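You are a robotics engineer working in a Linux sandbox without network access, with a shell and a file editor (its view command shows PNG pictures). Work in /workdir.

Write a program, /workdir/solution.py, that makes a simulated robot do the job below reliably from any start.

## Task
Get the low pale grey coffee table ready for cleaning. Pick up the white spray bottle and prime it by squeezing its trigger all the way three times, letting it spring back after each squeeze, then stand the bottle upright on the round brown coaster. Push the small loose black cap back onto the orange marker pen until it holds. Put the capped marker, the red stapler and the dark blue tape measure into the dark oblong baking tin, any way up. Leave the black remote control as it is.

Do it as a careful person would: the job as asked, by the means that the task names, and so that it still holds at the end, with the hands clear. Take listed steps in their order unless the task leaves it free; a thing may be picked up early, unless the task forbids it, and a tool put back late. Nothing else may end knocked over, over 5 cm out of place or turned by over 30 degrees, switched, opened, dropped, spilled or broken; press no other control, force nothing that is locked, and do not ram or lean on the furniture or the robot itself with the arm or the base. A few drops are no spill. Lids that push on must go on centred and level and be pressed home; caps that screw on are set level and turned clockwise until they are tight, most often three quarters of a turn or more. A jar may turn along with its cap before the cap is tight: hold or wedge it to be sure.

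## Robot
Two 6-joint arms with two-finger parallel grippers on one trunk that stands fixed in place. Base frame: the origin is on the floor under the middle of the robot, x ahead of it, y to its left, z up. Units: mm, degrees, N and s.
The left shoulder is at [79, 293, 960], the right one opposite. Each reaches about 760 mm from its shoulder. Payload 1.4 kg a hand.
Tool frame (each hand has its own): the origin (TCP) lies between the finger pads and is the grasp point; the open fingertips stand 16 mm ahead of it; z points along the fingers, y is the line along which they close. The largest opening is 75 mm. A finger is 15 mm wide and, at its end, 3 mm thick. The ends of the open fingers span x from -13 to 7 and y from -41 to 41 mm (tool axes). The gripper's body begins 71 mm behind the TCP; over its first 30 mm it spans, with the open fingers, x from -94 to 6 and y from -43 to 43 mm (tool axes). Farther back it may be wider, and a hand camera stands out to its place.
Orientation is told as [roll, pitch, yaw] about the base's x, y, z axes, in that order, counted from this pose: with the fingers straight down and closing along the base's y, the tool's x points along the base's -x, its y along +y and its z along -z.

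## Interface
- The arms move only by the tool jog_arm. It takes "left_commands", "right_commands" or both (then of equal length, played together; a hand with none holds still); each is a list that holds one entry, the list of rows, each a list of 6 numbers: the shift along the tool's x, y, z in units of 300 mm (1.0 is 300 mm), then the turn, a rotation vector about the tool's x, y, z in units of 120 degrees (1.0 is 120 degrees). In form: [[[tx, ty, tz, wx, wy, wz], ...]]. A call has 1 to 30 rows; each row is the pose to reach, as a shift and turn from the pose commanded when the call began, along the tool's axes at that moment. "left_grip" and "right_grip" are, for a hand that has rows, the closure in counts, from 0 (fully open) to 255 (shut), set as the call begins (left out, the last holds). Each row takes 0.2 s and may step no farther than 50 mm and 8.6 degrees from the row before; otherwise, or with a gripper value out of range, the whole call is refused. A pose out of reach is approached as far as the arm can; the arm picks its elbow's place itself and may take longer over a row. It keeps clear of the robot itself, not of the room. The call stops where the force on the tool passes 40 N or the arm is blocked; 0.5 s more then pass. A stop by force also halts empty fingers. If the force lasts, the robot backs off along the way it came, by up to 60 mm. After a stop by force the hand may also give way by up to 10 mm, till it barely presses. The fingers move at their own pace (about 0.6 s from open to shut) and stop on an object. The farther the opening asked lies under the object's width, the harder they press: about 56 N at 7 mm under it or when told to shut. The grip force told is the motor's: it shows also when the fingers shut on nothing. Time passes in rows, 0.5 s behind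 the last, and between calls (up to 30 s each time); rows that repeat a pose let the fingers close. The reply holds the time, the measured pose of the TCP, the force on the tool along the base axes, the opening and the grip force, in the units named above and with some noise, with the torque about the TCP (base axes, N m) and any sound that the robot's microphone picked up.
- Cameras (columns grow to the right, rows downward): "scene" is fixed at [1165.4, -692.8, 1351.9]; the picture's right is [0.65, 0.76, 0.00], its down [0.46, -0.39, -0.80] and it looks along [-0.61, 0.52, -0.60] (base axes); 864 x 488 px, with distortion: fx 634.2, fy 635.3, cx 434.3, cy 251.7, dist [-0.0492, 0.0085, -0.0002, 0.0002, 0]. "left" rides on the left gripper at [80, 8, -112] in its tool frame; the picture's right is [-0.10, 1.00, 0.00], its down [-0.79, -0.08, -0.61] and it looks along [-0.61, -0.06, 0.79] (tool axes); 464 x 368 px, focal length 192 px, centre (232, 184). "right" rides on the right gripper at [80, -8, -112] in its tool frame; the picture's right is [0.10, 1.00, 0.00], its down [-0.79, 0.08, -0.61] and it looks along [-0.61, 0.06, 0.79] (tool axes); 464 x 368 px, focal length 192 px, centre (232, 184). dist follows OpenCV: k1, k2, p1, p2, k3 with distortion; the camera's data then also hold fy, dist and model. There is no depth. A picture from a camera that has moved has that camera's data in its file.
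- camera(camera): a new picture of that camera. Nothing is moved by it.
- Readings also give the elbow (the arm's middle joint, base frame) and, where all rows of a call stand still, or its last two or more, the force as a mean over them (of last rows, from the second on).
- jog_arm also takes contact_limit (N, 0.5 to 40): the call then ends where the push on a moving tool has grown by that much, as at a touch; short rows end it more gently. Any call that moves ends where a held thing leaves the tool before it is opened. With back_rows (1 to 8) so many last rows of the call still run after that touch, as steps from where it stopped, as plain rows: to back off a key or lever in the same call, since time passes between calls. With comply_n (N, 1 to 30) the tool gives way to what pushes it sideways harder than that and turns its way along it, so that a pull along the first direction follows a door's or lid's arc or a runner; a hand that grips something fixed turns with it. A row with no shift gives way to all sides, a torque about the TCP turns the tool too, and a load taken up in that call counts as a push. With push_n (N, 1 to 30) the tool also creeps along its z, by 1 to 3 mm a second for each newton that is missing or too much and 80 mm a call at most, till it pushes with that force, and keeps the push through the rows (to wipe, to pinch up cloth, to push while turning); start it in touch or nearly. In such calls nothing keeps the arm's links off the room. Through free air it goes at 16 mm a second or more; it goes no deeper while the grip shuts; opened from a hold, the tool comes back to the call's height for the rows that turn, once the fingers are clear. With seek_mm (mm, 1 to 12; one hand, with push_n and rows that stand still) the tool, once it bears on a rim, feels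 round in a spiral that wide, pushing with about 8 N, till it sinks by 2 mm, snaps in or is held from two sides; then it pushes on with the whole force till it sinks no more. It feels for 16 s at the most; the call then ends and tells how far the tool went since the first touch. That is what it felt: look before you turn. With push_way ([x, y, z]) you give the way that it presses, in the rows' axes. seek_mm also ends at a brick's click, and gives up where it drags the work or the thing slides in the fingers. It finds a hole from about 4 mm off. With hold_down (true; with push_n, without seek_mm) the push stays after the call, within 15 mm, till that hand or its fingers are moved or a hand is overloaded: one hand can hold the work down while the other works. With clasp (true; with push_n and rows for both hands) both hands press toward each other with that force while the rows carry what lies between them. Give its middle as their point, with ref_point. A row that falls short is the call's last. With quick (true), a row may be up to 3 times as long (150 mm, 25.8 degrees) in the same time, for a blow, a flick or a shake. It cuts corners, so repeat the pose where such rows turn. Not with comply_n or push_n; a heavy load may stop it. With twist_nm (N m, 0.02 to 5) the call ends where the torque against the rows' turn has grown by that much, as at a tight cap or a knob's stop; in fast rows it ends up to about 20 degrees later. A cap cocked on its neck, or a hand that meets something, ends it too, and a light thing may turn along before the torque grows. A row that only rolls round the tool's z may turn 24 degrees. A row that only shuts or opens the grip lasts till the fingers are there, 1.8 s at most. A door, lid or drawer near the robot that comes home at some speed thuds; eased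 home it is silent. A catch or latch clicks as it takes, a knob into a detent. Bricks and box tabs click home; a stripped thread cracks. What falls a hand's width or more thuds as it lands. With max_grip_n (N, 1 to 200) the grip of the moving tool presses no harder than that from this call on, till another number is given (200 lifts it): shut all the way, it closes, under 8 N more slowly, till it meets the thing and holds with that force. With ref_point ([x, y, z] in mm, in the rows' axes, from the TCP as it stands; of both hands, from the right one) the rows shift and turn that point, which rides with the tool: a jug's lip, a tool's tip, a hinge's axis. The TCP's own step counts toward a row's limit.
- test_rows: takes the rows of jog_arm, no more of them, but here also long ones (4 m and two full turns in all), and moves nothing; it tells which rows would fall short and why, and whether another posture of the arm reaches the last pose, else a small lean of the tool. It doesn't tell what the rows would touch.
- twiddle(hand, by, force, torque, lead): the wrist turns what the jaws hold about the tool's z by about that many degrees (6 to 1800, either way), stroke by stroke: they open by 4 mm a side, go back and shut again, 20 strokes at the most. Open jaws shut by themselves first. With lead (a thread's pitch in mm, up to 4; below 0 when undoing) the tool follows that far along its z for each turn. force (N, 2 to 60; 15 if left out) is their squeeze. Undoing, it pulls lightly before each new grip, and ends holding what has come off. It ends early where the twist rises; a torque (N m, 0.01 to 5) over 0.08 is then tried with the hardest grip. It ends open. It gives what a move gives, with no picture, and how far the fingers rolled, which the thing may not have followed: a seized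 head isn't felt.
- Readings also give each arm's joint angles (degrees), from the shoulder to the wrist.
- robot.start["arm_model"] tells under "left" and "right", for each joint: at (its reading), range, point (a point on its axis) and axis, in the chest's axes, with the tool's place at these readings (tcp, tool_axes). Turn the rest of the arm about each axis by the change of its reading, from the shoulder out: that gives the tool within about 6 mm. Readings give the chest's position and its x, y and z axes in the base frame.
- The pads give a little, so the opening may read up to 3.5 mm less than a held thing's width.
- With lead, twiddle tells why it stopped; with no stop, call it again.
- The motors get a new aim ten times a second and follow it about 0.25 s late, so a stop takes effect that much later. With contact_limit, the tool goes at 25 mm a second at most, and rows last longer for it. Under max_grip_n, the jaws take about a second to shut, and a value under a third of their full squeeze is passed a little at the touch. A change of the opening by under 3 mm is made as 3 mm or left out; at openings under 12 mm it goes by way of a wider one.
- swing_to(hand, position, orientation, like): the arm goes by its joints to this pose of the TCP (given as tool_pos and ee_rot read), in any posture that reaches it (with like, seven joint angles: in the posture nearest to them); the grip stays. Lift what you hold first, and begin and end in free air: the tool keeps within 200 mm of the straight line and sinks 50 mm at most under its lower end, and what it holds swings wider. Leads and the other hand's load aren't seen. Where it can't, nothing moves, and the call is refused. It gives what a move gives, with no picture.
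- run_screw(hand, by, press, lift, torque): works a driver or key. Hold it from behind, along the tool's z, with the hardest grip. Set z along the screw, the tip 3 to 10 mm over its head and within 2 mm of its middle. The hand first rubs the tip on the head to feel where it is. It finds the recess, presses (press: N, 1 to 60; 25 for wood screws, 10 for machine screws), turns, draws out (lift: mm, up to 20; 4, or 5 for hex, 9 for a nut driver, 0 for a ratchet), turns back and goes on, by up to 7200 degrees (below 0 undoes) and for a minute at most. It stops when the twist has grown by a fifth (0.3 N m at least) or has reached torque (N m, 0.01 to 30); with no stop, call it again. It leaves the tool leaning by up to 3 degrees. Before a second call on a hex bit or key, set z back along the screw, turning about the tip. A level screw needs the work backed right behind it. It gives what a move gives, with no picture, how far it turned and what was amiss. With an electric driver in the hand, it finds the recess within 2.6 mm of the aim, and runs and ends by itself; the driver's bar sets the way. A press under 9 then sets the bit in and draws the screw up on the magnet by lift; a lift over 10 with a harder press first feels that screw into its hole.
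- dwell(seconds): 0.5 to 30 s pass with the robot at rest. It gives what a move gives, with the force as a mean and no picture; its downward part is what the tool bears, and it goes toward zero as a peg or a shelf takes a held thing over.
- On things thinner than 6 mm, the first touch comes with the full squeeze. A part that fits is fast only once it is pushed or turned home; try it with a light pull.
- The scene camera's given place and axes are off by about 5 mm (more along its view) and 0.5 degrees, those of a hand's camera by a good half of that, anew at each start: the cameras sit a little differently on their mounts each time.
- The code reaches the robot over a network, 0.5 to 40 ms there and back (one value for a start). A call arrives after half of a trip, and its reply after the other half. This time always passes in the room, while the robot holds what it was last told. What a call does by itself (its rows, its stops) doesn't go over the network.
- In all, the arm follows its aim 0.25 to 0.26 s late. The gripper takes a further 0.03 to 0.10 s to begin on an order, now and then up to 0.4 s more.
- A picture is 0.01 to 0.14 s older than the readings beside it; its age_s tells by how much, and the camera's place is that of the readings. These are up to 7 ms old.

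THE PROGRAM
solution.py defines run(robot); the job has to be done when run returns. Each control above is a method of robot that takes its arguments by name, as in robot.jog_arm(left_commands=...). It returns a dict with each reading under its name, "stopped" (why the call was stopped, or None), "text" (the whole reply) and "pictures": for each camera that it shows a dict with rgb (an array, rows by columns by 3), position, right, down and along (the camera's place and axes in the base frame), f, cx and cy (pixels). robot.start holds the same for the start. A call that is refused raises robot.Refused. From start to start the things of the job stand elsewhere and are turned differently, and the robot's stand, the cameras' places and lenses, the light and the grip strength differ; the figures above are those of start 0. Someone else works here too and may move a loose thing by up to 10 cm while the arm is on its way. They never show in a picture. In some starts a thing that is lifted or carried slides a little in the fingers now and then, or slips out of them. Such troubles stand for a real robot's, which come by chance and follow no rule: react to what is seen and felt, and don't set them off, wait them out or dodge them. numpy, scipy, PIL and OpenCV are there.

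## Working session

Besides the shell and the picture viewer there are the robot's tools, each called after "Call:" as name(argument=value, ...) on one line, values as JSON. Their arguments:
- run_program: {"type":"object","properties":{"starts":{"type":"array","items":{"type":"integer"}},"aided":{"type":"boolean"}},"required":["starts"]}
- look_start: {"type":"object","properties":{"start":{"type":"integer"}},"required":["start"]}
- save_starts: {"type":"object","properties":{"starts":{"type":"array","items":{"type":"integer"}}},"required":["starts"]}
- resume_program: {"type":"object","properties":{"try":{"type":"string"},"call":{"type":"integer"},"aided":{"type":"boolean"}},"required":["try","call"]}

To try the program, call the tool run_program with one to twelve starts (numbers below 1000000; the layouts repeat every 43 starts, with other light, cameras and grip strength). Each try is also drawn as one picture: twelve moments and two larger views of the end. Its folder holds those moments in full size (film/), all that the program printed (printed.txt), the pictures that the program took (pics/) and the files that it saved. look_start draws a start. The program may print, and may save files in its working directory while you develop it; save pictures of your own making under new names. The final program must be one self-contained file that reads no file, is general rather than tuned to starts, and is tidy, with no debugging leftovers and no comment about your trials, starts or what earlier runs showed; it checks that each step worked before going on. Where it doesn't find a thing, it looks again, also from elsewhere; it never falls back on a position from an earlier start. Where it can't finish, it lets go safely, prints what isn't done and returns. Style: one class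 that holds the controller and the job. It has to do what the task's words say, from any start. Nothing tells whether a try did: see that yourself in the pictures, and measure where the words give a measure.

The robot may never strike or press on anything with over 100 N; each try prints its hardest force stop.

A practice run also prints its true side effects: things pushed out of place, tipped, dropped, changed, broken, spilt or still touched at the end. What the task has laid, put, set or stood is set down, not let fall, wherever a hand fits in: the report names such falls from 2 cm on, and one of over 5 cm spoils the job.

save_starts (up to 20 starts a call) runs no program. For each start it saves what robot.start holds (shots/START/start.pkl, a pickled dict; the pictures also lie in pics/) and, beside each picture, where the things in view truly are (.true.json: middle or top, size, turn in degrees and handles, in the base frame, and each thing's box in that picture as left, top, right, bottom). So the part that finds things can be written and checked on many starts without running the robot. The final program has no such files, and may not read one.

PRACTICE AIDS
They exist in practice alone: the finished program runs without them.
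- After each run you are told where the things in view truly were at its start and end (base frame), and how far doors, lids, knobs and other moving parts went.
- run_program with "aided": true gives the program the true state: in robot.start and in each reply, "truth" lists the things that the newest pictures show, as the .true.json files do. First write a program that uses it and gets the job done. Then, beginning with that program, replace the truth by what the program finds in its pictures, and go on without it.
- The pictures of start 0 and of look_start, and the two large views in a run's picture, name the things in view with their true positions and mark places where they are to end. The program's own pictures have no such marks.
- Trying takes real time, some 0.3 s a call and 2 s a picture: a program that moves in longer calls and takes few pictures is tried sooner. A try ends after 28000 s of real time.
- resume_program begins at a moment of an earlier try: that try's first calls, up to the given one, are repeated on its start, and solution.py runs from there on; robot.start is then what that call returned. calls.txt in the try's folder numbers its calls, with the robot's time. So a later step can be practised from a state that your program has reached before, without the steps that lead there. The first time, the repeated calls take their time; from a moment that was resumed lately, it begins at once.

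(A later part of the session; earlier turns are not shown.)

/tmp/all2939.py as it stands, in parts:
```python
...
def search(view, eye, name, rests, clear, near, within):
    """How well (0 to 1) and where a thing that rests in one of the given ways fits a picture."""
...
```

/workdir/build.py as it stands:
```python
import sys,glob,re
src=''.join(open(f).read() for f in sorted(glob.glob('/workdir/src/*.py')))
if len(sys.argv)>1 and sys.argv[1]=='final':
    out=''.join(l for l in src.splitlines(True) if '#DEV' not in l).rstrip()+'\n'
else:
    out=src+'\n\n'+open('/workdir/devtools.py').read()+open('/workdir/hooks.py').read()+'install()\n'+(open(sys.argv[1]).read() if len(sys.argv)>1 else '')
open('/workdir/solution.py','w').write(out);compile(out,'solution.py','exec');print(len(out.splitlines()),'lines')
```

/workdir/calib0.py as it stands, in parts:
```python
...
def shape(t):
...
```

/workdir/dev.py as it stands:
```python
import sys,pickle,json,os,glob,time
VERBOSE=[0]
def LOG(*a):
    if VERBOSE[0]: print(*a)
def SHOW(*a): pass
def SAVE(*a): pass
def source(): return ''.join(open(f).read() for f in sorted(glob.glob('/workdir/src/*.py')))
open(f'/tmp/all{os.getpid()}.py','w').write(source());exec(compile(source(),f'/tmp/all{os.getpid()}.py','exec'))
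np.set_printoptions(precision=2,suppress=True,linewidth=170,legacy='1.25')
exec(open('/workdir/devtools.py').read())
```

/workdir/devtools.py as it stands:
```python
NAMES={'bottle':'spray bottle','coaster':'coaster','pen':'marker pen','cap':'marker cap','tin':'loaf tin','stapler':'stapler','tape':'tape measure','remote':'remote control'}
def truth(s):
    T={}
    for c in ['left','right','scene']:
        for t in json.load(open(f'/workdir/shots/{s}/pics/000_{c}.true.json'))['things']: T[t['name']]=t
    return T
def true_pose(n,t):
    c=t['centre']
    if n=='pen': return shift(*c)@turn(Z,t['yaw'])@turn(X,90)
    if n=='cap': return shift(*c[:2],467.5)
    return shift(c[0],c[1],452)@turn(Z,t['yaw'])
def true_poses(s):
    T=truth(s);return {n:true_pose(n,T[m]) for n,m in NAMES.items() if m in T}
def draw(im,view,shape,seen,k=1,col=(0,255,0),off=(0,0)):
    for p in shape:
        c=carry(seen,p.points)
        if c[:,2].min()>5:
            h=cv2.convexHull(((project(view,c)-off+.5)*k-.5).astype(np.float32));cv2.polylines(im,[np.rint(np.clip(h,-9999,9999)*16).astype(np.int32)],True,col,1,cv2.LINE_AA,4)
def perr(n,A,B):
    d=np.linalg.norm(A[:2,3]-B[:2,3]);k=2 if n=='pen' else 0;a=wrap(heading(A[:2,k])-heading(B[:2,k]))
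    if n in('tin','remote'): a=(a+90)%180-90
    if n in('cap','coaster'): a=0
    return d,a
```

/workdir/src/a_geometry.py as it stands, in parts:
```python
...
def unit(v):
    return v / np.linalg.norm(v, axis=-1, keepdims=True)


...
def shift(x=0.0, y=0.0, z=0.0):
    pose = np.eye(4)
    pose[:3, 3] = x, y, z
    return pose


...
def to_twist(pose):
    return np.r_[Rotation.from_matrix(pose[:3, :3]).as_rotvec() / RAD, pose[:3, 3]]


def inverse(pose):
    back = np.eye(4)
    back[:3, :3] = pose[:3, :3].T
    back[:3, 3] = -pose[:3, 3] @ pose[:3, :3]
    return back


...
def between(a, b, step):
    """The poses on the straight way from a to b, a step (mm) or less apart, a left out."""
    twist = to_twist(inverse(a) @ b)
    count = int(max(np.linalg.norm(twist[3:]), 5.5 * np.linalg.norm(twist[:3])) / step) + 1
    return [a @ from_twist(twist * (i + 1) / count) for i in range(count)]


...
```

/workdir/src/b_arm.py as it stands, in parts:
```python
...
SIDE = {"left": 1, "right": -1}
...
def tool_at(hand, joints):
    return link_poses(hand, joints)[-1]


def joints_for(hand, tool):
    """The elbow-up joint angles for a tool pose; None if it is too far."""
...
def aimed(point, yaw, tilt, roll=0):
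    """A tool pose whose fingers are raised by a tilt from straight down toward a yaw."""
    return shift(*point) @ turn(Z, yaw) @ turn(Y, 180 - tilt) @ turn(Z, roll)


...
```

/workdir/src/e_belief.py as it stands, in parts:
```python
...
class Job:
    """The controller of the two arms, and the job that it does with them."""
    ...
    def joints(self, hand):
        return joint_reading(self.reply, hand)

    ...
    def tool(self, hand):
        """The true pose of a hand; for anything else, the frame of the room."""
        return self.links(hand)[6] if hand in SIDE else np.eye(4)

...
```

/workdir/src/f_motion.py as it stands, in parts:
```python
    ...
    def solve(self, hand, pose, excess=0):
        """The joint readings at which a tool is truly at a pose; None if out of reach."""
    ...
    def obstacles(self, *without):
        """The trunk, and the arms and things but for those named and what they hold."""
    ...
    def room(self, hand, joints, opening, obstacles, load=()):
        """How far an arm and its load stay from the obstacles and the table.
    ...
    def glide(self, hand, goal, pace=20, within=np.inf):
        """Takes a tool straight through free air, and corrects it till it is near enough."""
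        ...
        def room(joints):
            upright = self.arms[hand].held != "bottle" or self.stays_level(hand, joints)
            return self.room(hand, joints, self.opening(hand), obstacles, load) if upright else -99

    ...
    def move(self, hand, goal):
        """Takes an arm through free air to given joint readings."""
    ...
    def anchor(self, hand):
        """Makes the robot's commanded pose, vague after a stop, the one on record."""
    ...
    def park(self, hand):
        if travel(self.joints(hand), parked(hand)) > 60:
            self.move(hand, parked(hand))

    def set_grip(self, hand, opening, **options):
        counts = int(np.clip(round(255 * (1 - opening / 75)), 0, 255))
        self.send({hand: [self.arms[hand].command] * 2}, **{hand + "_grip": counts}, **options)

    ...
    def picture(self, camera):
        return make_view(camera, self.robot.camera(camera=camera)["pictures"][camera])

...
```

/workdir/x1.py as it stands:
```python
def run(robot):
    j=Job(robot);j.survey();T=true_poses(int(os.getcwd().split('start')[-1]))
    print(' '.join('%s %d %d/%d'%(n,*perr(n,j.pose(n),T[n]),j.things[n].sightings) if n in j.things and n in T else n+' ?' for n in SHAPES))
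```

```bash
cd /workdir; cat src/f_*.py; python build.py x1.py
```

```text
    # Moving the arms.

    def solve(self, hand, pose, excess=0):
        """The joint readings at which a tool is truly at a pose; None if out of reach."""
        joints = joints_for(hand, inverse(self.trunk()) @ pose)
        if joints is not None:
            joints = joints - self.bias(hand)
            if np.all((LOWEST - excess <= joints) & (joints <= HIGHEST + excess)):
                return joints
        return None

    def solids(self, name, pose=None):
        pose = self.pose(name) if pose is None else pose
        return placed(pose, TIN_WALLS if name == "tin" else SHAPES[name])

    def obstacles(self, *without):
        """The trunk, and the arms and things but for those named and what they hold."""
        parts = list(TRUNK)
        for hand in SIDE.keys() - without:
            parts += arm_shape(self.links(hand), self.opening(hand))
        for name, thing in self.things.items():
            if name not in without and thing.holder not in without:
                parts += self.solids(name)
        return parts

    def load(self, hand):
        """The parts that a hand carries, in its own axes."""
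        return [part for name, thing in self.things.items() if thing.holder == hand
                for part in self.solids(name, thing.pose)]

    def room(self, hand, joints, opening, obstacles, load=()):
        """How far an arm and its load stay from the obstacles and the table.

        Fingers and load may go down to the table; they count as 8 mm higher.
        """
        links = self.links(hand, joints)
        arm, load = arm_shape(links, opening)[1:], placed(links[6], load)
        heights = np.array([part.points[:, 2].min() - TABLE for part in arm + load])
        heights[len(arm) - 6:] += 8
        return min(gap(arm + load, obstacles), heights.min())

    def send(self, commands, **options):
        """Plays lists of commanded poses, one for each moving hand; returns any stop."""
        rows = {}
        for hand, poses in commands.items():
            back = inverse(self.arms[hand].command)
            twists = np.array([to_twist(back @ pose) for pose in poses])
            rows[hand + "_commands"] = [np.c_[twists[:, 3:] / 300, twists[:, :3] / 120].tolist()]
        if max(np.abs(row).max() for row in rows.values()) > 0.03:
            verdict = self.robot.test_rows(**rows)["text"]
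            if "would fall short" in verdict:
                LOG(verdict[:600])  #DEV
                raise RuntimeError("the arm can't follow its path")
        self.note(self.robot.jog_arm(**rows, **options))
        stopped = self.reply["stopped"] or ("out of reach" in self.reply["text"] and "out of reach")
        for hand, poses in commands.items():
            arm = self.arms[hand]
            arm.command = tool_reading(self.reply, hand) if stopped else poses[-1]
            arm.adrift = arm.adrift or bool(stopped)
        if stopped: LOG('STOP', stopped, [l for l in self.reply['text'].split('\n') if 'reach' in l])  #DEV
        self.check_holds()
        return stopped

    def drive(self, hand, path, pace, **options):
        """Takes an arm along a path of joint readings, pace mm a row; returns any stop.

        The command leads the path by the joints' friction and by their sag.
        """
        arm, aims = self.arms[hand], []
        for before, joints in zip(path, path[1:]):
            arm.way = np.where(abs(joints - before) > 0.08, np.sign(joints - before), arm.way)
            aims.append(joints + arm.sag + FRICTION * arm.way)
        poses = paced([arm.command] + [tool_at(hand, aim) for aim in aims], pace)
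        poses.append(poses[-1])
        for chunk in np.array_split(poses, len(poses) // 31 + 1):
            stopped = self.send({hand: chunk}, **options)
            if stopped:
                arm.way = np.zeros(6)
                return stopped
        arm.sag = np.clip(aims[-1] - self.joints(hand) - FRICTION * arm.way, -MOST_SAG, MOST_SAG)
        return None

    def line(self, hand, goal, pace=20, **options):
        """Takes a tool straight to a pose; returns any stop."""
        path = [self.solve(hand, pose, 3) for pose in between(self.tool(hand), goal, 10)]
        if any(joints is None for joints in path):
            raise RuntimeError("a pose is out of reach")
        return self.drive(hand, [self.joints(hand)] + path, pace, **options)

    def glide(self, hand, goal, pace=20, within=np.inf):
        """Takes a tool straight through free air, and corrects it till it is near enough."""
        for _ in range(4):
            if self.line(hand, goal, pace):
                raise RuntimeError("the arm met something")
            distance, angle = apart(self.tool(hand), goal)
            LOG('glide', hand, round(distance,1), round(angle,1))  #DEV
            if distance < within and angle < within / 2:
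                break

    def route(self, hand, goal):
        """A path of joint readings that keeps clear of everything."""
        start, obstacles, load = self.joints(hand), self.obstacles(hand), self.load(hand)

        def room(joints):
            upright = self.arms[hand].held != "bottle" or self.stays_level(hand, joints)
            return self.room(hand, joints, self.opening(hand), obstacles, load) if upright else -99

        ends = [(joints, room(joints)) for joints in (start, goal)]

        @functools.cache
        def is_free(i, j):
            a, b, along = stops[i], stops[j], 10
            while along < travel(a, b):
                joints = a + (b - a) * along / travel(a, b)
                spare = room(joints) - min(
                    28, *(free - 3 + 0.2 * travel(end, joints) for end, free in ends))
                if spare < 0:
                    return False
                along += 8 + spare
            return True

        raised = [self.solve(hand, shift(z=up) @ self.links(hand, end)[6])
                  for end in (start, goal) for up in (40, 90, 160)]
        stops = [start, goal] + [joints for joints in raised if joints is not None]
        for centre in [start, goal, (start + goal) / 2, parked(hand)] * 8:
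            stops.append(np.clip(centre + self.random.normal([0, -15, 5, 0, 0, 0], 18), LOWEST, HIGHEST))
        ways = [(0, *via, 1) for count in range(3)
                for via in itertools.permutations(range(2, len(stops)), count)]
        for way in sorted(ways, key=lambda way: sum(
                travel(stops[i], stops[j]) + 25 for i, j in zip(way, way[1:]))):
            if all(map(is_free, way, way[1:])):
                return [start] + [joints for i, j in zip(way, way[1:]) for joints in np.linspace(
                    stops[i], stops[j], int(travel(stops[i], stops[j]) / 15) + 2)[1:]]
        raise RuntimeError("no free path")

    def stays_level(self, hand, joints):
        """Whether a hand at these joint readings leans much as it does now."""
        return self.links(hand, joints)[6][2, :3] @ self.tool(hand)[2, :3] > np.cos(20 * RAD)

    def move(self, hand, goal):
        """Takes an arm through free air to given joint readings."""
        arm = self.arms[hand]
        if arm.adrift and self.room(hand, self.joints(hand), self.opening(hand),
                                    self.obstacles(hand), self.load(hand)) > 20:
            self.anchor(hand)
        if self.drive(hand, self.route(hand, goal), 28 if arm.held else 42):
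            raise RuntimeError("the arm met something")

    def anchor(self, hand):
        """Makes the robot's commanded pose, vague after a stop, the one on record."""
        arm = self.arms[hand]
        angles = Rotation.from_matrix((arm.command @ FINGERS_DOWN)[:3, :3]).as_euler("xyz", degrees=True)
        try:
            self.note(self.robot.swing_to(
                hand=hand, position=arm.command[:3, 3].tolist(), orientation=angles.tolist(),
                like=list(self.reply[hand + "_joint angles"])))
            arm.adrift = False
        except self.robot.Refused as refusal:
            LOG('anchor refused', refusal)  #DEV
            arm.adrift = True

    def park(self, hand):
        if travel(self.joints(hand), parked(hand)) > 60:
            self.move(hand, parked(hand))

    def set_grip(self, hand, opening, **options):
        counts = int(np.clip(round(255 * (1 - opening / 75)), 0, 255))
        self.send({hand: [self.arms[hand].command] * 2}, **{hand + "_grip": counts}, **options)

    def check_holds(self):
        """Raises if a thing has left the fingers; it is then sought under the hand."""
        for hand, arm in self.arms.items():
            if arm.held and self.opening(hand) < arm.width - 5:
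                name = arm.held
                self.let_go(hand, 60)
                raise RuntimeError(f"the {name} slipped from the fingers")

    def let_go(self, hand, doubt):
        """Notes that what a hand held now rests on the table."""
        arm = self.arms[hand]
        pose = settled(arm.held, self.pose(arm.held))
        self.register(arm.held, pose, on_table(pose, doubt, doubt))
        arm.held, arm.sag = None, np.zeros(6)

    # Looking.

    def picture(self, camera):
        return make_view(camera, self.robot.camera(camera=camera)["pictures"][camera])

    def look(self, camera):
        """Takes a picture and returns the names of the things seen in it."""
        view = self.picture(camera)
        seen = self.study(view)
        SHOW(self, view)  #DEV
        return seen

    def survey(self):
        """Looks over the table with all cameras, to find the things and the robot's errors."""
        for hand in SIDE:
            self.anchor(hand)
            self.set_grip(hand, 75)
            self.glide(hand, shift(z=max(10, 830 - self.tool(hand)[2, 3])) @ self.tool(hand), 40)
            self.park(hand)
        shots = [(self.reply, self.picture("scene"))]
        for hand, side in SIDE.items():
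            for x, y, yaw, tilt, roll in SURVEY:
                self.move(hand, self.solve(hand, aimed((x, y * side, 820), yaw * side, tilt, roll * side)))
                shots.append((self.reply, self.picture(hand)))
            self.park(hand)
        SAVE('shots', shots)  #DEV
        self.digest(shots)

    def digest(self, shots):
        """Goes over the survey's pictures three times, each time from better guesses."""
        now = self.reply
        for wanted in (PLAIN_THINGS, PLAIN_THINGS + FAINT_THINGS, ()):
            self.spread += 0.1 * self.prior
            for name, thing in self.things.items():
                self.register(name, thing.pose, on_table(thing.pose, 8, 3))
            for reply, view in shots:
                self.note(reply)
                if view.camera in SIDE:
                    self.match_fingers(view)
                self.study(view)
                for name in wanted:
                    if name not in self.things and (name in PLAIN_THINGS or "tin" in self.things):
                        self.seek(view, name, np.inf)
                if not wanted: SHOW(self, view)  #DEV
            LOG('sightings', {n: t.sightings for n, t in self.things.items()})  #DEV
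            self.things = {name: thing for name, thing in self.things.items() if thing.sightings > 1}
        self.note(now)

1064 lines
```

Call:
run_program(starts=[0,2,5,3])

```text
start 0: the program ran to its end; ended at 36 s after 41 calls; force stops 0; side effects: none; picture: runs/010_start0/film.png
truly, at the start (base frame, mm): spray bottle middle [669.0, 140.0, 587.0], turned -7.0 degrees; spray bottle trigger middle [632.0, 145.0, 677.0], turned to -0.0 degrees (shut 0.0, open 20.0); coaster middle [640.0, 18.0, 455.0], turned -101.0 degrees; marker pen middle [437.0, -119.0, 459.0], turned 107.0 degrees; loaf tin middle [430.0, 41.0, 487.0], turned 0.0 degrees; stapler middle [357.0, -350.0, 468.0], turned 6.0 degrees; tape measure middle [286.0, 206.0, 485.0], turned -143.0 degrees; stapler arm middle [358.0, -350.0, 493.0], turned to -0.0 degrees (shut 0.0, open 9.0); marker cap middle [320.0, -68.0, 467.0], turned 0.0 degrees; remote control middle [695.0, -268.0, 461.0], turned 60.0 degrees; coffee table middle [505.0, 182.0, 225.0], turned 0.0 degrees
truly, at the end (base frame, mm): spray bottle middle [669.0, 140.0, 587.0], turned -7.0 degrees; spray bottle trigger middle [632.0, 145.0, 677.0], turned to -0.0 degrees (shut 0.0, open 20.0); coaster middle [640.0, 18.0, 455.0], turned -101.0 degrees; marker pen middle [437.0, -119.0, 459.0], turned 107.0 degrees; loaf tin middle [430.0, 41.0, 487.0], turned 0.0 degrees; stapler middle [357.0, -350.0, 468.0], turned 6.0 degrees; tape measure middle [286.0, 206.0, 485.0], turned -143.0 degrees; stapler arm middle [358.0, -350.0, 493.0], turned to -0.0 degrees (shut 0.0, open 9.0)
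truly, parts that move: spray bottle trigger turns from 0 (shut) to 20 (open) degrees: -0 at the start, -0 to -0 on the way, -0 at the end; stapler arm turns from 0 (shut) to 9 (open) degrees: -0 at the start, -0 to -0 on the way, -0 at the end
tin 2 0/9 coaster 8 0/7 bottle 9 0/7 stapler 5 0/5 pen 5 -1/9 tape 5 -179/4 remote 8 0/3 cap 4 0/3

start 2: the program ran to its end; ended at 35 s after 41 calls; force stops 0; side effects: none; picture: runs/010_start2/film.png
truly, at the start (base frame, mm): spray bottle middle [596.0, 307.0, 587.0], turned -153.0 degrees; spray bottle trigger middle [629.0, 324.0, 677.0], turned to -0.0 degrees (shut 0.0, open 20.0); coaster middle [579.0, 104.0, 455.0], turned 100.0 degrees; marker pen middle [387.0, 43.0, 459.0], turned 107.0 degrees; loaf tin middle [368.0, 201.0, 487.0], turned 176.0 degrees; stapler middle [414.0, -63.0, 468.0], turned -145.0 degrees; tape measure middle [434.0, 334.0, 485.0], turned 52.0 degrees; stapler arm middle [413.0, -64.0, 493.0], turned to -0.0 degrees (shut 0.0, open 9.0); marker cap middle [270.0, 94.0, 467.0], turned 0.0 degrees; coffee table middle [455.0, 344.0, 225.0], turned 0.0 degrees; remote control middle [645.0, -106.0, 461.0], turned 60.0 degrees
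truly, at the end (base frame, mm): spray bottle middle [596.0, 307.0, 587.0], turned -153.0 degrees; spray bottle trigger middle [629.0, 324.0, 677.0], turned to -0.0 degrees (shut 0.0, open 20.0); coaster middle [579.0, 104.0, 455.0], turned 100.0 degrees; marker pen middle [387.0, 43.0, 459.0], turned 107.0 degrees; loaf tin middle [368.0, 201.0, 487.0], turned 176.0 degrees; stapler middle [414.0, -63.0, 468.0], turned -145.0 degrees; tape measure middle [434.0, 334.0, 485.0], turned 52.0 degrees; coffee table middle [455.0, 344.0, 225.0], turned 0.0 degrees
truly, parts that move: spray bottle trigger turns from 0 (shut) to 20 (open) degrees: -0 at the start, -0 to -0 on the way, -0 at the end; stapler arm turns from 0 (shut) to 9 (open) degrees: -0 at the start, -0 to -0 on the way, -0 at the end
tin 11 0/6 coaster 16 0/9 bottle 16 1/2 stapler 13 0/8 pen 13 -1/7 tape 15 1/6 remote ? cap 11 0/3

start 5: the program ran to its end; ended at 36 s after 41 calls; force stops 0; side effects: none; picture: runs/010_start5/film.png
truly, at the start (base frame, mm): spray bottle middle [520.0, -4.0, 587.0], turned -70.0 degrees; spray bottle trigger middle [508.0, 31.0, 677.0], turned to -0.0 degrees (shut 0.0, open 20.0); coaster middle [511.0, -157.0, 455.0], turned -49.0 degrees; marker pen middle [348.0, -151.0, 459.0], turned 107.0 degrees; loaf tin middle [318.0, 40.0, 487.0], turned -91.0 degrees; stapler middle [279.0, -274.0, 468.0], turned 96.0 degrees; tape measure middle [325.0, 207.0, 485.0], turned 161.0 degrees; stapler arm middle [279.0, -273.0, 493.0], turned to -0.0 degrees (shut 0.0, open 9.0); coffee table middle [416.0, 150.0, 225.0], turned 0.0 degrees; marker cap middle [231.0, -100.0, 467.0], turned 0.0 degrees
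truly, at the end (base frame, mm): spray bottle middle [520.0, -4.0, 587.0], turned -70.0 degrees; spray bottle trigger middle [508.0, 31.0, 677.0], turned to -0.0 degrees (shut 0.0, open 20.0); coaster middle [511.0, -157.0, 455.0], turned -49.0 degrees; marker pen middle [348.0, -151.0, 459.0], turned 107.0 degrees; loaf tin middle [318.0, 40.0, 487.0], turned -91.0 degrees; stapler middle [279.0, -274.0, 468.0], turned 96.0 degrees; tape measure middle [325.0, 207.0, 485.0], turned 161.0 degrees; stapler arm middle [279.0, -273.0, 493.0], turned to -0.0 degrees (shut 0.0, open 9.0)
truly, parts that move: spray bottle trigger turns from 0 (shut) to 20 (open) degrees: -0 at the start, -0 to -0 on the way, -0 at the end; stapler arm turns from 0 (shut) to 9 (open) degrees: -0 at the start, -0 to -0 on the way, -0 at the end
tin 6 0/6 coaster 5 0/9 bottle 4 0/7 stapler 3 0/4 pen 4 -2/6 tape 6 -173/5 remote ? cap ?

start 3: the program ran to its end; ended at 36 s after 41 calls; force stops 0; side effects: none; picture: runs/010_start3/film.png
truly, at the start (base frame, mm): spray bottle middle [262.0, -67.0, 587.0], turned 24.0 degrees; spray bottle trigger middle [228.0, -82.0, 677.0], turned to -0.0 degrees (shut 0.0, open 20.0); coaster middle [315.0, 50.0, 455.0], turned -173.0 degrees; marker pen middle [479.0, 101.0, 459.0], turned -73.0 degrees; loaf tin middle [526.0, -116.0, 487.0], turned -84.0 degrees; stapler middle [647.0, 227.0, 468.0], turned -102.0 degrees; tape measure middle [403.0, -305.0, 485.0], turned 81.0 degrees; coffee table middle [411.0, -200.0, 225.0], turned 180.0 degrees; marker cap middle [596.0, 50.0, 467.0], turned 180.0 degrees; remote control middle [221.0, 250.0, 461.0], turned -120.0 degrees; stapler arm middle [647.0, 225.0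, 493.0], turned to -0.0 degrees (shut 0.0, open 9.0)
truly, at the end (base frame, mm): spray bottle middle [262.0, -67.0, 587.0], turned 24.0 degrees; spray bottle trigger middle [228.0, -82.0, 677.0], turned to -0.0 degrees (shut 0.0, open 20.0); coaster middle [315.0, 50.0, 455.0], turned -173.0 degrees; marker pen middle [479.0, 101.0, 459.0], turned -73.0 degrees; loaf tin middle [526.0, -116.0, 487.0], turned -84.0 degrees; stapler middle [647.0, 227.0, 468.0], turned -102.0 degrees; tape measure middle [403.0, -305.0, 485.0], turned 81.0 degrees
truly, parts that move: spray bottle trigger turns from 0 (shut) to 20 (open) degrees: -0 at the start, -0 to -0 on the way, -0 at the end; stapler arm turns from 0 (shut) to 9 (open) degrees: -0 at the start, -0 to -0 on the way, -0 at the end
tin 1 0/8 coaster 3 0/5 bottle 3 0/2 stapler 3 0/8 pen 3 -2/8 tape 3 0/5 remote 2 0/4 cap ?
```

```bash
cd /workdir; cat sheet.py; grep -E "seek|sightings|STOP|refused|glide" runs/010_start5/log.txt | head -70; ls runs/010_start5/ov; cat runs/010_start5/calls.txt | head -50
```

```text
import pickle,sys,cv2,numpy as np
def pics(run):
    L=pickle.load(open(f'/workdir/runs/{run}/log.pkl','rb'));o=[]
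    for i,(tag,r,c) in enumerate(L):
        for cam,p in r['pictures'].items(): o.append((i,tag,cam,p,r))
    return o
def sheet(ims,path,cols=5,k=1.):
    ims=[cv2.resize(i,None,fx=k,fy=k,interpolation=cv2.INTER_AREA if k<1 else cv2.INTER_CUBIC) for i in ims]
    H=max(i.shape[0] for i in ims);W=max(i.shape[1] for i in ims)
    ims=[np.pad(i,((0,H-i.shape[0]),(0,W-i.shape[1]),(0,0))) for i in ims]
    while len(ims)%cols: ims.append(ims[0]*0)
    cv2.imwrite(path,np.vstack([np.hstack(ims[i:i+cols]) for i in range(0,len(ims),cols)]))
if __name__=='__main__':
    P=[p for p in pics(sys.argv[1]) if p[2]!='scene'][int(sys.argv[2]):int(sys.argv[3])];ims=[]
    for i,tag,cam,p,r in P:
        im=p['rgb'][:,:,::-1].copy();cv2.putText(im,f'{i} {cam} {tag}',(5,360),0,.6,(0,255,255),2);ims.append(im)
    sheet(ims,'v/s.png',5,.8)
   3.6 glide left 2.5 0.2
   9.2 glide right 3.0 0.5
  11.8 seek scene bottle 0.92 (array([522.,  -9., 452.]), -69)
  11.8 seek scene stapler 0.96 (array([ 279., -280.,  452.]), 96)
  11.8 seek scene pen 0.82 (array([ 348., -156.,  459.]), 15)
  11.8 seek scene coaster 0.96 (array([ 513., -162.,  452.]), 2)
  11.8 seek scene tin 0.71 (array([317.,  33., 452.]), 90)
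  32.1 sightings {'bottle': 5, 'stapler': 4, 'pen': 6, 'coaster': 7, 'tin': 5}
  11.8 seek scene tape 0.76 (array([329., 198., 452.]), -9)
  11.8 seek scene remote 0.77 (array([ 607., -302.,  452.]), 55)
  11.8 seek scene cap 0.5 (array([127., 297., 468.]), -99)
  13.8 seek left tape 0.61 (array([323., 197., 452.]), -38)
  13.8 seek left cap 0.83 (array([949., 247., 468.]), -116)
  15.8 seek left cap 0.84 (array([945., 238., 468.]), 34)
  27.7 seek right cap 0.45 (array([781., 199., 468.]), 157)
  29.5 seek right cap 0.8 (array([956., 121., 468.]), 124)
  32.1 sightings {'bottle': 7, 'stapler': 4, 'pen': 6, 'coaster': 9, 'tin': 7, 'tape': 3, 'remote': 7, 'cap': 0}
  32.1 sightings {'bottle': 7, 'stapler': 4, 'pen': 6, 'coaster': 9, 'tin': 6, 'tape': 5, 'remote': 8}
001.jpg
002.jpg
003.jpg
004.jpg
005.jpg
006.jpg
007.jpg
008.jpg
009.jpg
1 1.4 s swing_to
2 2.3 s jog_arm
3 2.3 s test_rows
4 3.6 s jog_arm
5 3.7 s test_rows
6 6.4 s jog_arm
7 7.1 s swing_to
8 8.1 s jog_arm
9 8.1 s test_rows
10 9.2 s jog_arm
11 9.2 s test_rows
12 11.8 s jog_arm
13 11.8 s camera
14 11.9 s test_rows
15 13.8 s jog_arm
16 13.8 s camera
17 13.9 s test_rows
18 15.8 s jog_arm
19 15.8 s camera
20 15.9 s test_rows
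21 17.6 s jog_arm
22 17.6 s camera
23 17.6 s test_rows
24 20.2 s jog_arm
25 20.2 s camera
26 20.2 s test_rows
27 23.8 s jog_arm
28 23.8 s test_rows
29 25.7 s jog_arm
30 25.8 s camera
31 25.8 s test_rows
32 27.7 s jog_arm
33 27.8 s camera
34 27.8 s test_rows
35 29.5 s jog_arm
36 29.5 s camera
37 29.6 s test_rows
38 32.1 s jog_arm
39 32.1 s camera
40 32.2 s test_rows
41 35.7 s jog_arm
```

```bash
cd /workdir; cat > ovs.py <<'E'
import sys,glob,cv2,numpy as np
# usage: ovs.py run ids... [-k scale] [-c cols]
a=sys.argv[1:];k=0.6;c=3
if '-k' in a: i=a.index('-k');k=float(a[i+1]);del a[i:i+2]
if '-c' in a: i=a.index('-c');c=int(a[i+1]);del a[i:i+2]
d=glob.glob(f'runs/{a[0]}*')[0] if not a[0].startswith('/') else a[0]
ids=[]
for s in a[1:]:
    if '-' in s: x,y=s.split('-');ids+=range(int(x),int(y)+1)
    else: ids.append(int(s))
ims=[cv2.imread(f'{d}/ov/{i:03d}.jpg') for i in ids];ims=[i for i in ims if i is not None]
W,H=int(928*k),int(600*k);c=min(c,len(ims));S=np.zeros((H*((len(ims)+c-1)//c),W*c,3),np.uint8)
for n,im in enumerate(ims):
    im=cv2.resize(im,None,fx=k,fy=k,interpolation=cv2.INTER_AREA)[:H,:W];S[n//c*H:n//c*H+im.shape[0],n%c*W:n%c*W+im.shape[1]]=im
cv2.imwrite('v/o.jpg',S,[1,88])
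E
python ovs.py 010_start5 1-9
```

```text
(no output)
```

View /workdir/v/o.jpg

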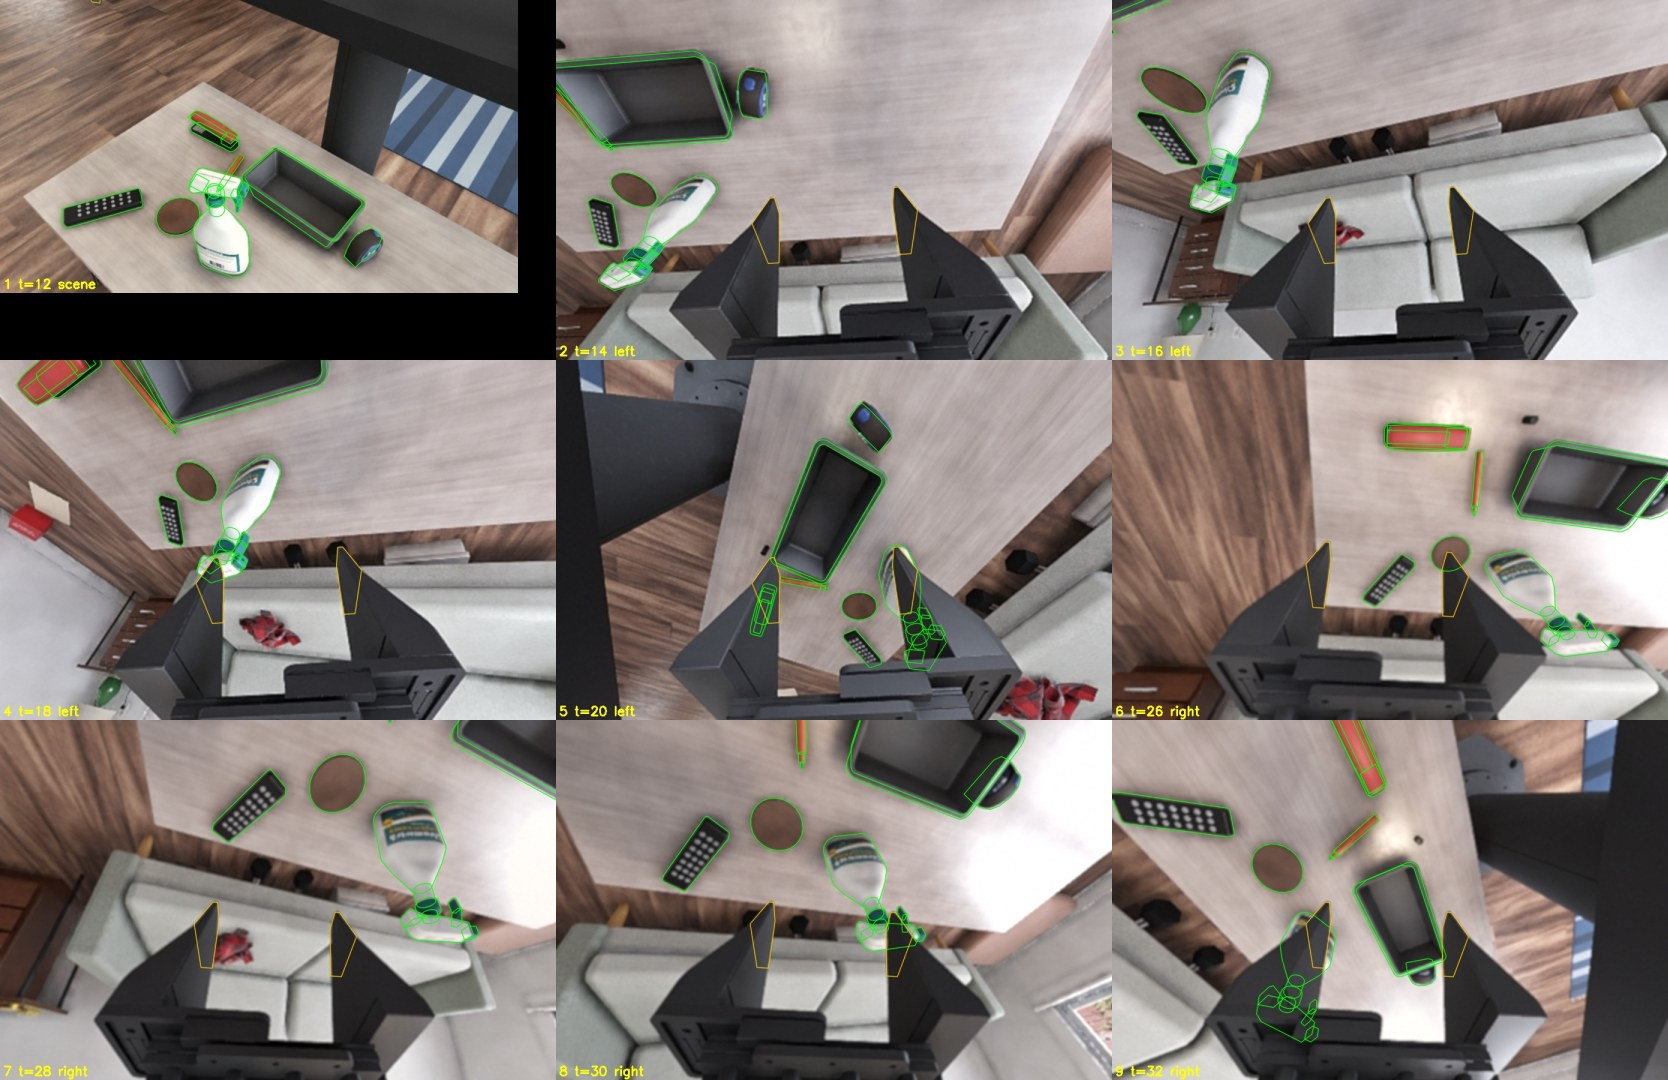

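```bash
cd /workdir; cat > x2.py <<'E'
def run(robot):
    j=Job(robot)
    for h in SIDE:
        j.anchor(h);j.glide(h, shift(z=max(10, 830 - j.tool(h)[2, 3])) @ j.tool(h), 40);j.park(h)
    def test(h,goal,tag):
        back=inverse(j.arms[h].command);P=between(j.arms[h].command,goal,10)[:30]
        tw=np.array([to_twist(back@p) for p in P])
        print(tag,len(P),robot.test_rows(**{h+'_commands':[np.c_[tw[:,3:]/300,tw[:,:3]/120].tolist()]})['text'][:420].replace('\n',' '))
    j.set_grip('left',14);j.set_grip('right',14)
    A=aimed((430,0,760),-40,0,0);j.move('left',j.solve('left',A))
    B=aimed((430,0,760),50,90,0)@shift(z=-120);j.move('right',j.solve('right',B))
    test('right',B@shift(z=290),'through tips')
    test('right',shift(z=90)@B@shift(z=270),'through body')
    test('left',shift(*(-290*B[:3,2]))@A,'left into right')
    j.picture('scene')
E
python build.py x2.py
```

```text
1076 lines
```

Call:
run_program(starts=[0])

```text
start 0: the program crashed; ended at 16 s after 14 calls; force stops 0; side effects: none; picture: runs/011_start0/film.png
truly, at the start (base frame, mm): spray bottle middle [669.0, 140.0, 587.0], turned -7.0 degrees; spray bottle trigger middle [632.0, 145.0, 677.0], turned to -0.0 degrees (shut 0.0, open 20.0); coaster middle [640.0, 18.0, 455.0], turned -101.0 degrees; marker pen middle [437.0, -119.0, 459.0], turned 107.0 degrees; loaf tin middle [430.0, 41.0, 487.0], turned 0.0 degrees; stapler middle [357.0, -350.0, 468.0], turned 6.0 degrees; tape measure middle [286.0, 206.0, 485.0], turned -143.0 degrees; stapler arm middle [358.0, -350.0, 493.0], turned to -0.0 degrees (shut 0.0, open 9.0); marker cap middle [320.0, -68.0, 467.0], turned 0.0 degrees; remote control middle [695.0, -268.0, 461.0], turned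 60.0 degrees; coffee table middle [505.0, 182.0, 225.0], turned 0.0 degrees
truly, at the end (base frame, mm): spray bottle middle [669.0, 140.0, 587.0], turned -7.0 degrees; spray bottle trigger middle [632.0, 145.0, 677.0], turned to -0.0 degrees (shut 0.0, open 20.0); coaster middle [640.0, 18.0, 455.0], turned -101.0 degrees; marker pen middle [437.0, -119.0, 459.0], turned 107.0 degrees; loaf tin middle [430.0, 41.0, 487.0], turned 0.0 degrees; stapler middle [357.0, -350.0, 468.0], turned 6.0 degrees; tape measure middle [286.0, 206.0, 485.0], turned -143.0 degrees; marker cap middle [320.0, -68.0, 467.0], turned 0.0 degrees; stapler arm middle [358.0, -350.0, 493.0], turned to -0.0 degrees (shut 0.0, open 9.0); coffee table middle [505.0, 182.0, 225.0], turned 0.0 degrees
truly, parts that move: spray bottle trigger turns from 0 (shut) to 20 (open) degrees: -0 at the start, -0 to -0 on the way, -0 at the end; stapler arm turns from 0 (shut) to 9 (open) degrees: -0 at the start, -0 to -0 on the way, -0 at the end
Traceback (most recent call last):
  File "solution.py", line 1072, in run
    B=aimed((430,0,760),50,90,0)@shift(z=-120);j.move('right',j.solve('right',B))
                                               ~~~~~~^^^^^^^^^^^^^^^^^^^^^^^^^^^^
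  File "solution.py", line 925, in move
    if self.drive(hand, self.route(hand, goal), 28 if arm.held else 42):
                        ~~~~~~~~~~^^^^^^^^^^^^
  File "solution.py", line 904, in route
    for centre in [start, goal, (start + goal) / 2, parked(hand)] * 8:
                                 ~~~~~~^~~~~~
TypeError: unsupported operand type(s) for +: 'float' and 'NoneType'
```

```bash
cd /workdir; cat > /tmp/t1.py <<'E'
import sys;sys.path.insert(0,'/workdir')
from dev import *
for z in (600,700,760):
  for x in (430,520):
    for yaw in (50,90):
        for tilt in (70,90):
            B=aimed((x,0,z),yaw,tilt,0)@shift(z=-60);print(z,x,yaw,tilt,joints_for('right',B).round())
E
python /tmp/t1.py
```

```text
600 430 50 70 [ 31.  84. 125. -98. -17.  -7.]
600 430 50 90 [  29.  108.  107. -124.  -21.    0.]
600 430 90 70 [ 15.  76. 103. -35. -65. -51.]
600 430 90 90 [ 11. 104.  83. -98. -79.   0.]
600 520 50 70 [ 24.  82. 109. -78. -24.  -9.]
600 520 50 90 [  22.  104.   92. -106.  -28.    0.]
600 520 90 70 [ 13.  85.  73.  -8. -67. -57.]
600 520 90 90 [  9. 112.  52. -74. -81.   0.]
700 430 50 70 [ 31.  59. 142. -90. -17.  -7.]
700 430 50 90 [  29.   87.  130. -127.  -21.    0.]
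700 430 90 70 [ 15.  56. 114. -26. -65. -51.]
700 430 90 90 [ 11.  82. 107. -99. -79.   0.]
700 520 50 70 [ 24.  59. 123. -71. -24.  -9.]
700 520 50 90 [  22.   82.  115. -108.  -28.    0.]
700 520 90 70 [ 13.  66.  85.  -2. -67. -57.]
700 520 90 90 [  9.  87.  81. -78. -81.   0.]
760 430 50 70 [ 31.  42. 147. -78. -17.  -7.]
760 430 50 90 [  29.   72.  142. -124.  -21.    0.]
760 430 90 70 [ 15.  44. 117. -17. -65. -51.]
760 430 90 90 [ 11.  69. 116. -95. -79.   0.]
760 520 50 70 [ 24.  46. 128. -62. -24.  -9.]
760 520 50 90 [  22.   69.  125. -104.  -28.    0.]
760 520 90 70 [ 13.  57.  87.   5. -67. -57.]
760 520 90 90 [  9.  75.  91. -76. -81.   0.]
```

```bash
cd /workdir; sed -i 's/B=aimed((430,0,760),50,90,0)@shift(z=-120)/B=aimed((430,0,760),60,55,0)@shift(z=-100)/' x2.py; python build.py x2.py; cat > /tmp/t1.py <<'E'
import sys;sys.path.insert(0,'/workdir')
from dev import *
for d in (-100,0,190): print(joints_for('right',aimed((430,0,760),60,55,0)@shift(z=d)))
E
python /tmp/t1.py
```

```text
1076 lines
[ 25.92  19.99 140.77 -30.55 -27.32 -21.21]
[ 32.95  41.42 123.42 -36.67 -21.87 -16.32]
[ 40.8   80.27  68.4  -22.12 -15.63 -11.29]
```

Call:
run_program(starts=[0])

```text
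start 0: the program ran to its end; ended at 20 s after 20 calls; force stops 0; side effects: none; picture: runs/012_start0/film.png
truly, at the start (base frame, mm): spray bottle middle [669.0, 140.0, 587.0], turned -7.0 degrees; spray bottle trigger middle [632.0, 145.0, 677.0], turned to -0.0 degrees (shut 0.0, open 20.0); coaster middle [640.0, 18.0, 455.0], turned -101.0 degrees; marker pen middle [437.0, -119.0, 459.0], turned 107.0 degrees; loaf tin middle [430.0, 41.0, 487.0], turned 0.0 degrees; stapler middle [357.0, -350.0, 468.0], turned 6.0 degrees; tape measure middle [286.0, 206.0, 485.0], turned -143.0 degrees; stapler arm middle [358.0, -350.0, 493.0], turned to -0.0 degrees (shut 0.0, open 9.0); marker cap middle [320.0, -68.0, 467.0], turned 0.0 degrees; remote control middle [695.0, -268.0, 461.0], turned 60.0 degrees; coffee table middle [505.0, 182.0, 225.0], turned 0.0 degrees
truly, at the end (base frame, mm): spray bottle middle [669.0, 140.0, 587.0], turned -7.0 degrees; spray bottle trigger middle [632.0, 145.0, 677.0], turned to -0.0 degrees (shut 0.0, open 20.0); coaster middle [640.0, 18.0, 455.0], turned -101.0 degrees; marker pen middle [437.0, -119.0, 459.0], turned 107.0 degrees; loaf tin middle [430.0, 41.0, 487.0], turned 0.0 degrees; stapler middle [357.0, -350.0, 468.0], turned 6.0 degrees; tape measure middle [286.0, 206.0, 485.0], turned -143.0 degrees; marker cap middle [320.0, -68.0, 467.0], turned 0.0 degrees; coffee table middle [505.0, 182.0, 225.0], turned 0.0 degrees; stapler arm middle [358.0, -350.0, 493.0], turned to -0.0 degrees (shut 0.0, open 9.0)
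truly, parts that move: spray bottle trigger turns from 0 (shut) to 20 (open) degrees: -0 at the start, -0 to -0 on the way, -0 at the end; stapler arm turns from 0 (shut) to 9 (open) degrees: -0 at the start, -0 to -0 on the way, -0 at the end
through tips 30 right hand would fall short: row 5, 6, 7, 8, 9, 10, 11, 12, 13, 14, 15, 16, 17, 18, 19, 20, 21, 22, 23, 24, 25, 26, 27, 28, 29, 30 (row 5: the arm would meet the other arm; short by 7.0 mm and 0.0 degrees; no clear posture reaches the last pose from here; it does with the tool turned by [12.0, -21.0, -17.0] degrees about the base axes)
through body 24 right hand would fall short: row 4, 5, 6, 7, 8, 9, 10, 11, 12, 13, 14, 15, 16, 17, 18, 19, 20, 21, 22, 23, 24 (row 4: the arm would meet the other arm; short by 4.0 mm and 0.0 degrees; no clear posture reaches the last pose from here)
left into right 30 left hand would fall short: row 5, 6, 7, 8, 9, 10, 11, 12, 13, 14, 15, 16, 17, 18, 19, 20, 21, 22, 23, 24, 25, 26, 27, 28, 29, 30 (row 5: the arm would meet the other arm; short by 6.0 mm and 0.0 degrees; no clear posture reaches the last pose from here)
```

```bash
cd /workdir; cat > x2.py <<'E'
import re
def run(robot):
    j=Job(robot);R=np.random.default_rng(1);out=[]
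    for h in SIDE:
        j.anchor(h);j.glide(h, shift(z=max(10, 830 - j.tool(h)[2, 3])) @ j.tool(h), 40);j.park(h)
    for op,A in ((14,aimed((430,0,760),-40,0,0)),(14,aimed((430,0,760),-40,40,0)),(14,aimed((430,0,760),-40,20,90)),(70,aimed((430,0,760),-40,20,90)),(14,aimed((430,0,760),-40,20,-90))):
        j.set_grip('left',op);j.set_grip('right',op)
        j.move('left',j.solve('left',A));n=0
        while n<40:
            G=aimed(A[:3,3]+R.normal(0,25,3)+[0,0,15],R.uniform(0,110),R.uniform(0,75),R.uniform(-110,110))
            d=unit(np.array([R.normal(0,.5),-1,R.normal(0,.4)]));S=shift(*(d*220))@G
            if any(j.solve('right',p) is None for p in between(S,G,40)+[S]): continue
            q=j.solve('right',S)
            if j.room('right',q,op,j.obstacles('right'))<45: continue
            P=[tool_at('right',x) for x in np.linspace(j.joints('right'),q,7)[1:]]+between(S,G,12)
            back=inverse(j.arms['right'].command);tw=np.array([to_twist(back@p) for p in P])
            t=robot.test_rows(right_commands=[np.c_[tw[:,3:]/300,tw[:,:3]/120].tolist()])['text'];n+=1
            m=re.search(r'\(row (\d+): the arm would meet the other arm; short by ([\d.]+) mm',t)
            if m and int(m[1])>7: out.append((op,j.arms['left'].command,shift(*(d*float(m[2])))@P[int(m[1])-1],j.joints('left')))
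    SAVE('b',out);print(len(out))
E
python build.py x2.py
```

```text
1081 lines
```

Call:
run_program(starts=[0])

```text
start 0: the program crashed; ended at 38 s after 188 calls; force stops 0; side effects: none; picture: runs/013_start0/film.png
truly, at the start (base frame, mm): spray bottle middle [669.0, 140.0, 587.0], turned -7.0 degrees; spray bottle trigger middle [632.0, 145.0, 677.0], turned to -0.0 degrees (shut 0.0, open 20.0); coaster middle [640.0, 18.0, 455.0], turned -101.0 degrees; marker pen middle [437.0, -119.0, 459.0], turned 107.0 degrees; loaf tin middle [430.0, 41.0, 487.0], turned 0.0 degrees; stapler middle [357.0, -350.0, 468.0], turned 6.0 degrees; tape measure middle [286.0, 206.0, 485.0], turned -143.0 degrees; stapler arm middle [358.0, -350.0, 493.0], turned to -0.0 degrees (shut 0.0, open 9.0); marker cap middle [320.0, -68.0, 467.0], turned 0.0 degrees; remote control middle [695.0, -268.0, 461.0], turned 60.0 degrees; coffee table middle [505.0, 182.0, 225.0], turned 0.0 degrees
truly, at the end (base frame, mm): spray bottle middle [669.0, 140.0, 587.0], turned -7.0 degrees; spray bottle trigger middle [632.0, 145.0, 677.0], turned to -0.0 degrees (shut 0.0, open 20.0); coaster middle [640.0, 18.0, 455.0], turned -101.0 degrees; marker pen middle [437.0, -119.0, 459.0], turned 107.0 degrees; loaf tin middle [430.0, 41.0, 487.0], turned 0.0 degrees; stapler middle [357.0, -350.0, 468.0], turned 6.0 degrees; tape measure middle [286.0, 206.0, 485.0], turned -143.0 degrees; marker cap middle [320.0, -68.0, 467.0], turned 0.0 degrees; coffee table middle [505.0, 182.0, 225.0], turned 0.0 degrees; stapler arm middle [358.0, -350.0, 493.0], turned to -0.0 degrees (shut 0.0, open 9.0)
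truly, parts that move: spray bottle trigger turns from 0 (shut) to 20 (open) degrees: -0 at the start, -0 to -0 on the way, -0 at the end; stapler arm turns from 0 (shut) to 9 (open) degrees: -0 at the start, -0 to -0 on the way, -0 at the end
Traceback (most recent call last):
  File "solution.py", line 1069, in run
    j.move('left',j.solve('left',A));n=0
    ~~~~~~^^^^^^^^^^^^^^^^^^^^^^^^^^
  File "solution.py", line 925, in move
    if self.drive(hand, self.route(hand, goal), 28 if arm.held else 42):
       ~~~~~~~~~~^^^^^^^^^^^^^^^^^^^^^^^^^^^^^^^^^^^^^^^^^^^^^^^^^^^^^^
  File "solution.py", line 855, in drive
    stopped = self.send({hand: chunk}, **options)
  File "solution.py", line 832, in send
    raise RuntimeError("the arm can't follow its path")
RuntimeError: the arm can't follow its path
```

```bash
cd /workdir; tail -3 runs/013_start0/log.txt; tail -4 runs/013_start0/calls.txt; cat > /tmp/t1.py <<'E'
import sys;sys.path.insert(0,'/workdir')
from dev import *
for r in (90,-90): print(joints_for('left',aimed((430,0,760),-40,20,r)))
E
python /tmp/t1.py
```

```text
   2.2 glide left 1.3 0.1
   7.1 glide right 3.1 0.4
  38.1 left hand would fall short: row 25, 26 (row 25: joint 6 at its end (1 is at the shoulder); short by 3.0 mm and 147.0 degrees; another posture of the arm reaches the last pose)
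185 35.4 s test_rows
186 36.7 s jog_arm
187 38.1 s jog_arm
188 38.1 s test_rows
[-44.9   44.12 100.1   15.85  -1.68  85.39]
[-32.93  44.41  99.53  16.2    2.41 -83.35]
```

```bash
cd /workdir; python - <<'E'
s=open('src/f_motion.py').read()
s=s.replace("""        for chunk in np.array_split(poses, len(poses) // 31 + 1):
""","""        turned = sum(angle for _, angle in map(apart, poses, poses[1:]))
        for chunk in np.array_split(poses, int(max(len(poses) / 30.5, turned / 130)) + 1):
""")
open('src/f_motion.py','w').write(s)
E
python build.py x2.py
```

```text
1082 lines
```

Call:
run_program(starts=[0])

```text
start 0: the program ran to its end; ended at 46 s after 231 calls; force stops 0; side effects: none; picture: runs/014_start0/film.png
truly, at the start (base frame, mm): spray bottle middle [669.0, 140.0, 587.0], turned -7.0 degrees; spray bottle trigger middle [632.0, 145.0, 677.0], turned to -0.0 degrees (shut 0.0, open 20.0); coaster middle [640.0, 18.0, 455.0], turned -101.0 degrees; marker pen middle [437.0, -119.0, 459.0], turned 107.0 degrees; loaf tin middle [430.0, 41.0, 487.0], turned 0.0 degrees; stapler middle [357.0, -350.0, 468.0], turned 6.0 degrees; tape measure middle [286.0, 206.0, 485.0], turned -143.0 degrees; stapler arm middle [358.0, -350.0, 493.0], turned to -0.0 degrees (shut 0.0, open 9.0); marker cap middle [320.0, -68.0, 467.0], turned 0.0 degrees; remote control middle [695.0, -268.0, 461.0], turned 60.0 degrees; coffee table middle [505.0, 182.0, 225.0], turned 0.0 degrees
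truly, at the end (base frame, mm): spray bottle middle [669.0, 140.0, 587.0], turned -7.0 degrees; spray bottle trigger middle [632.0, 145.0, 677.0], turned to -0.0 degrees (shut 0.0, open 20.0); coaster middle [640.0, 18.0, 455.0], turned -101.0 degrees; marker pen middle [437.0, -119.0, 459.0], turned 107.0 degrees; loaf tin middle [430.0, 41.0, 487.0], turned 0.0 degrees; stapler middle [357.0, -350.0, 468.0], turned 6.0 degrees; tape measure middle [286.0, 206.0, 485.0], turned -143.0 degrees; marker cap middle [320.0, -68.0, 467.0], turned 0.0 degrees; coffee table middle [505.0, 182.0, 225.0], turned 0.0 degrees; stapler arm middle [358.0, -350.0, 493.0], turned to -0.0 degrees (shut 0.0, open 9.0)
truly, parts that move: spray bottle trigger turns from 0 (shut) to 20 (open) degrees: -0 at the start, -0 to -0 on the way, -0 at the end; stapler arm turns from 0 (shut) to 9 (open) degrees: -0 at the start, -0 to -0 on the way, -0 at the end
142
```

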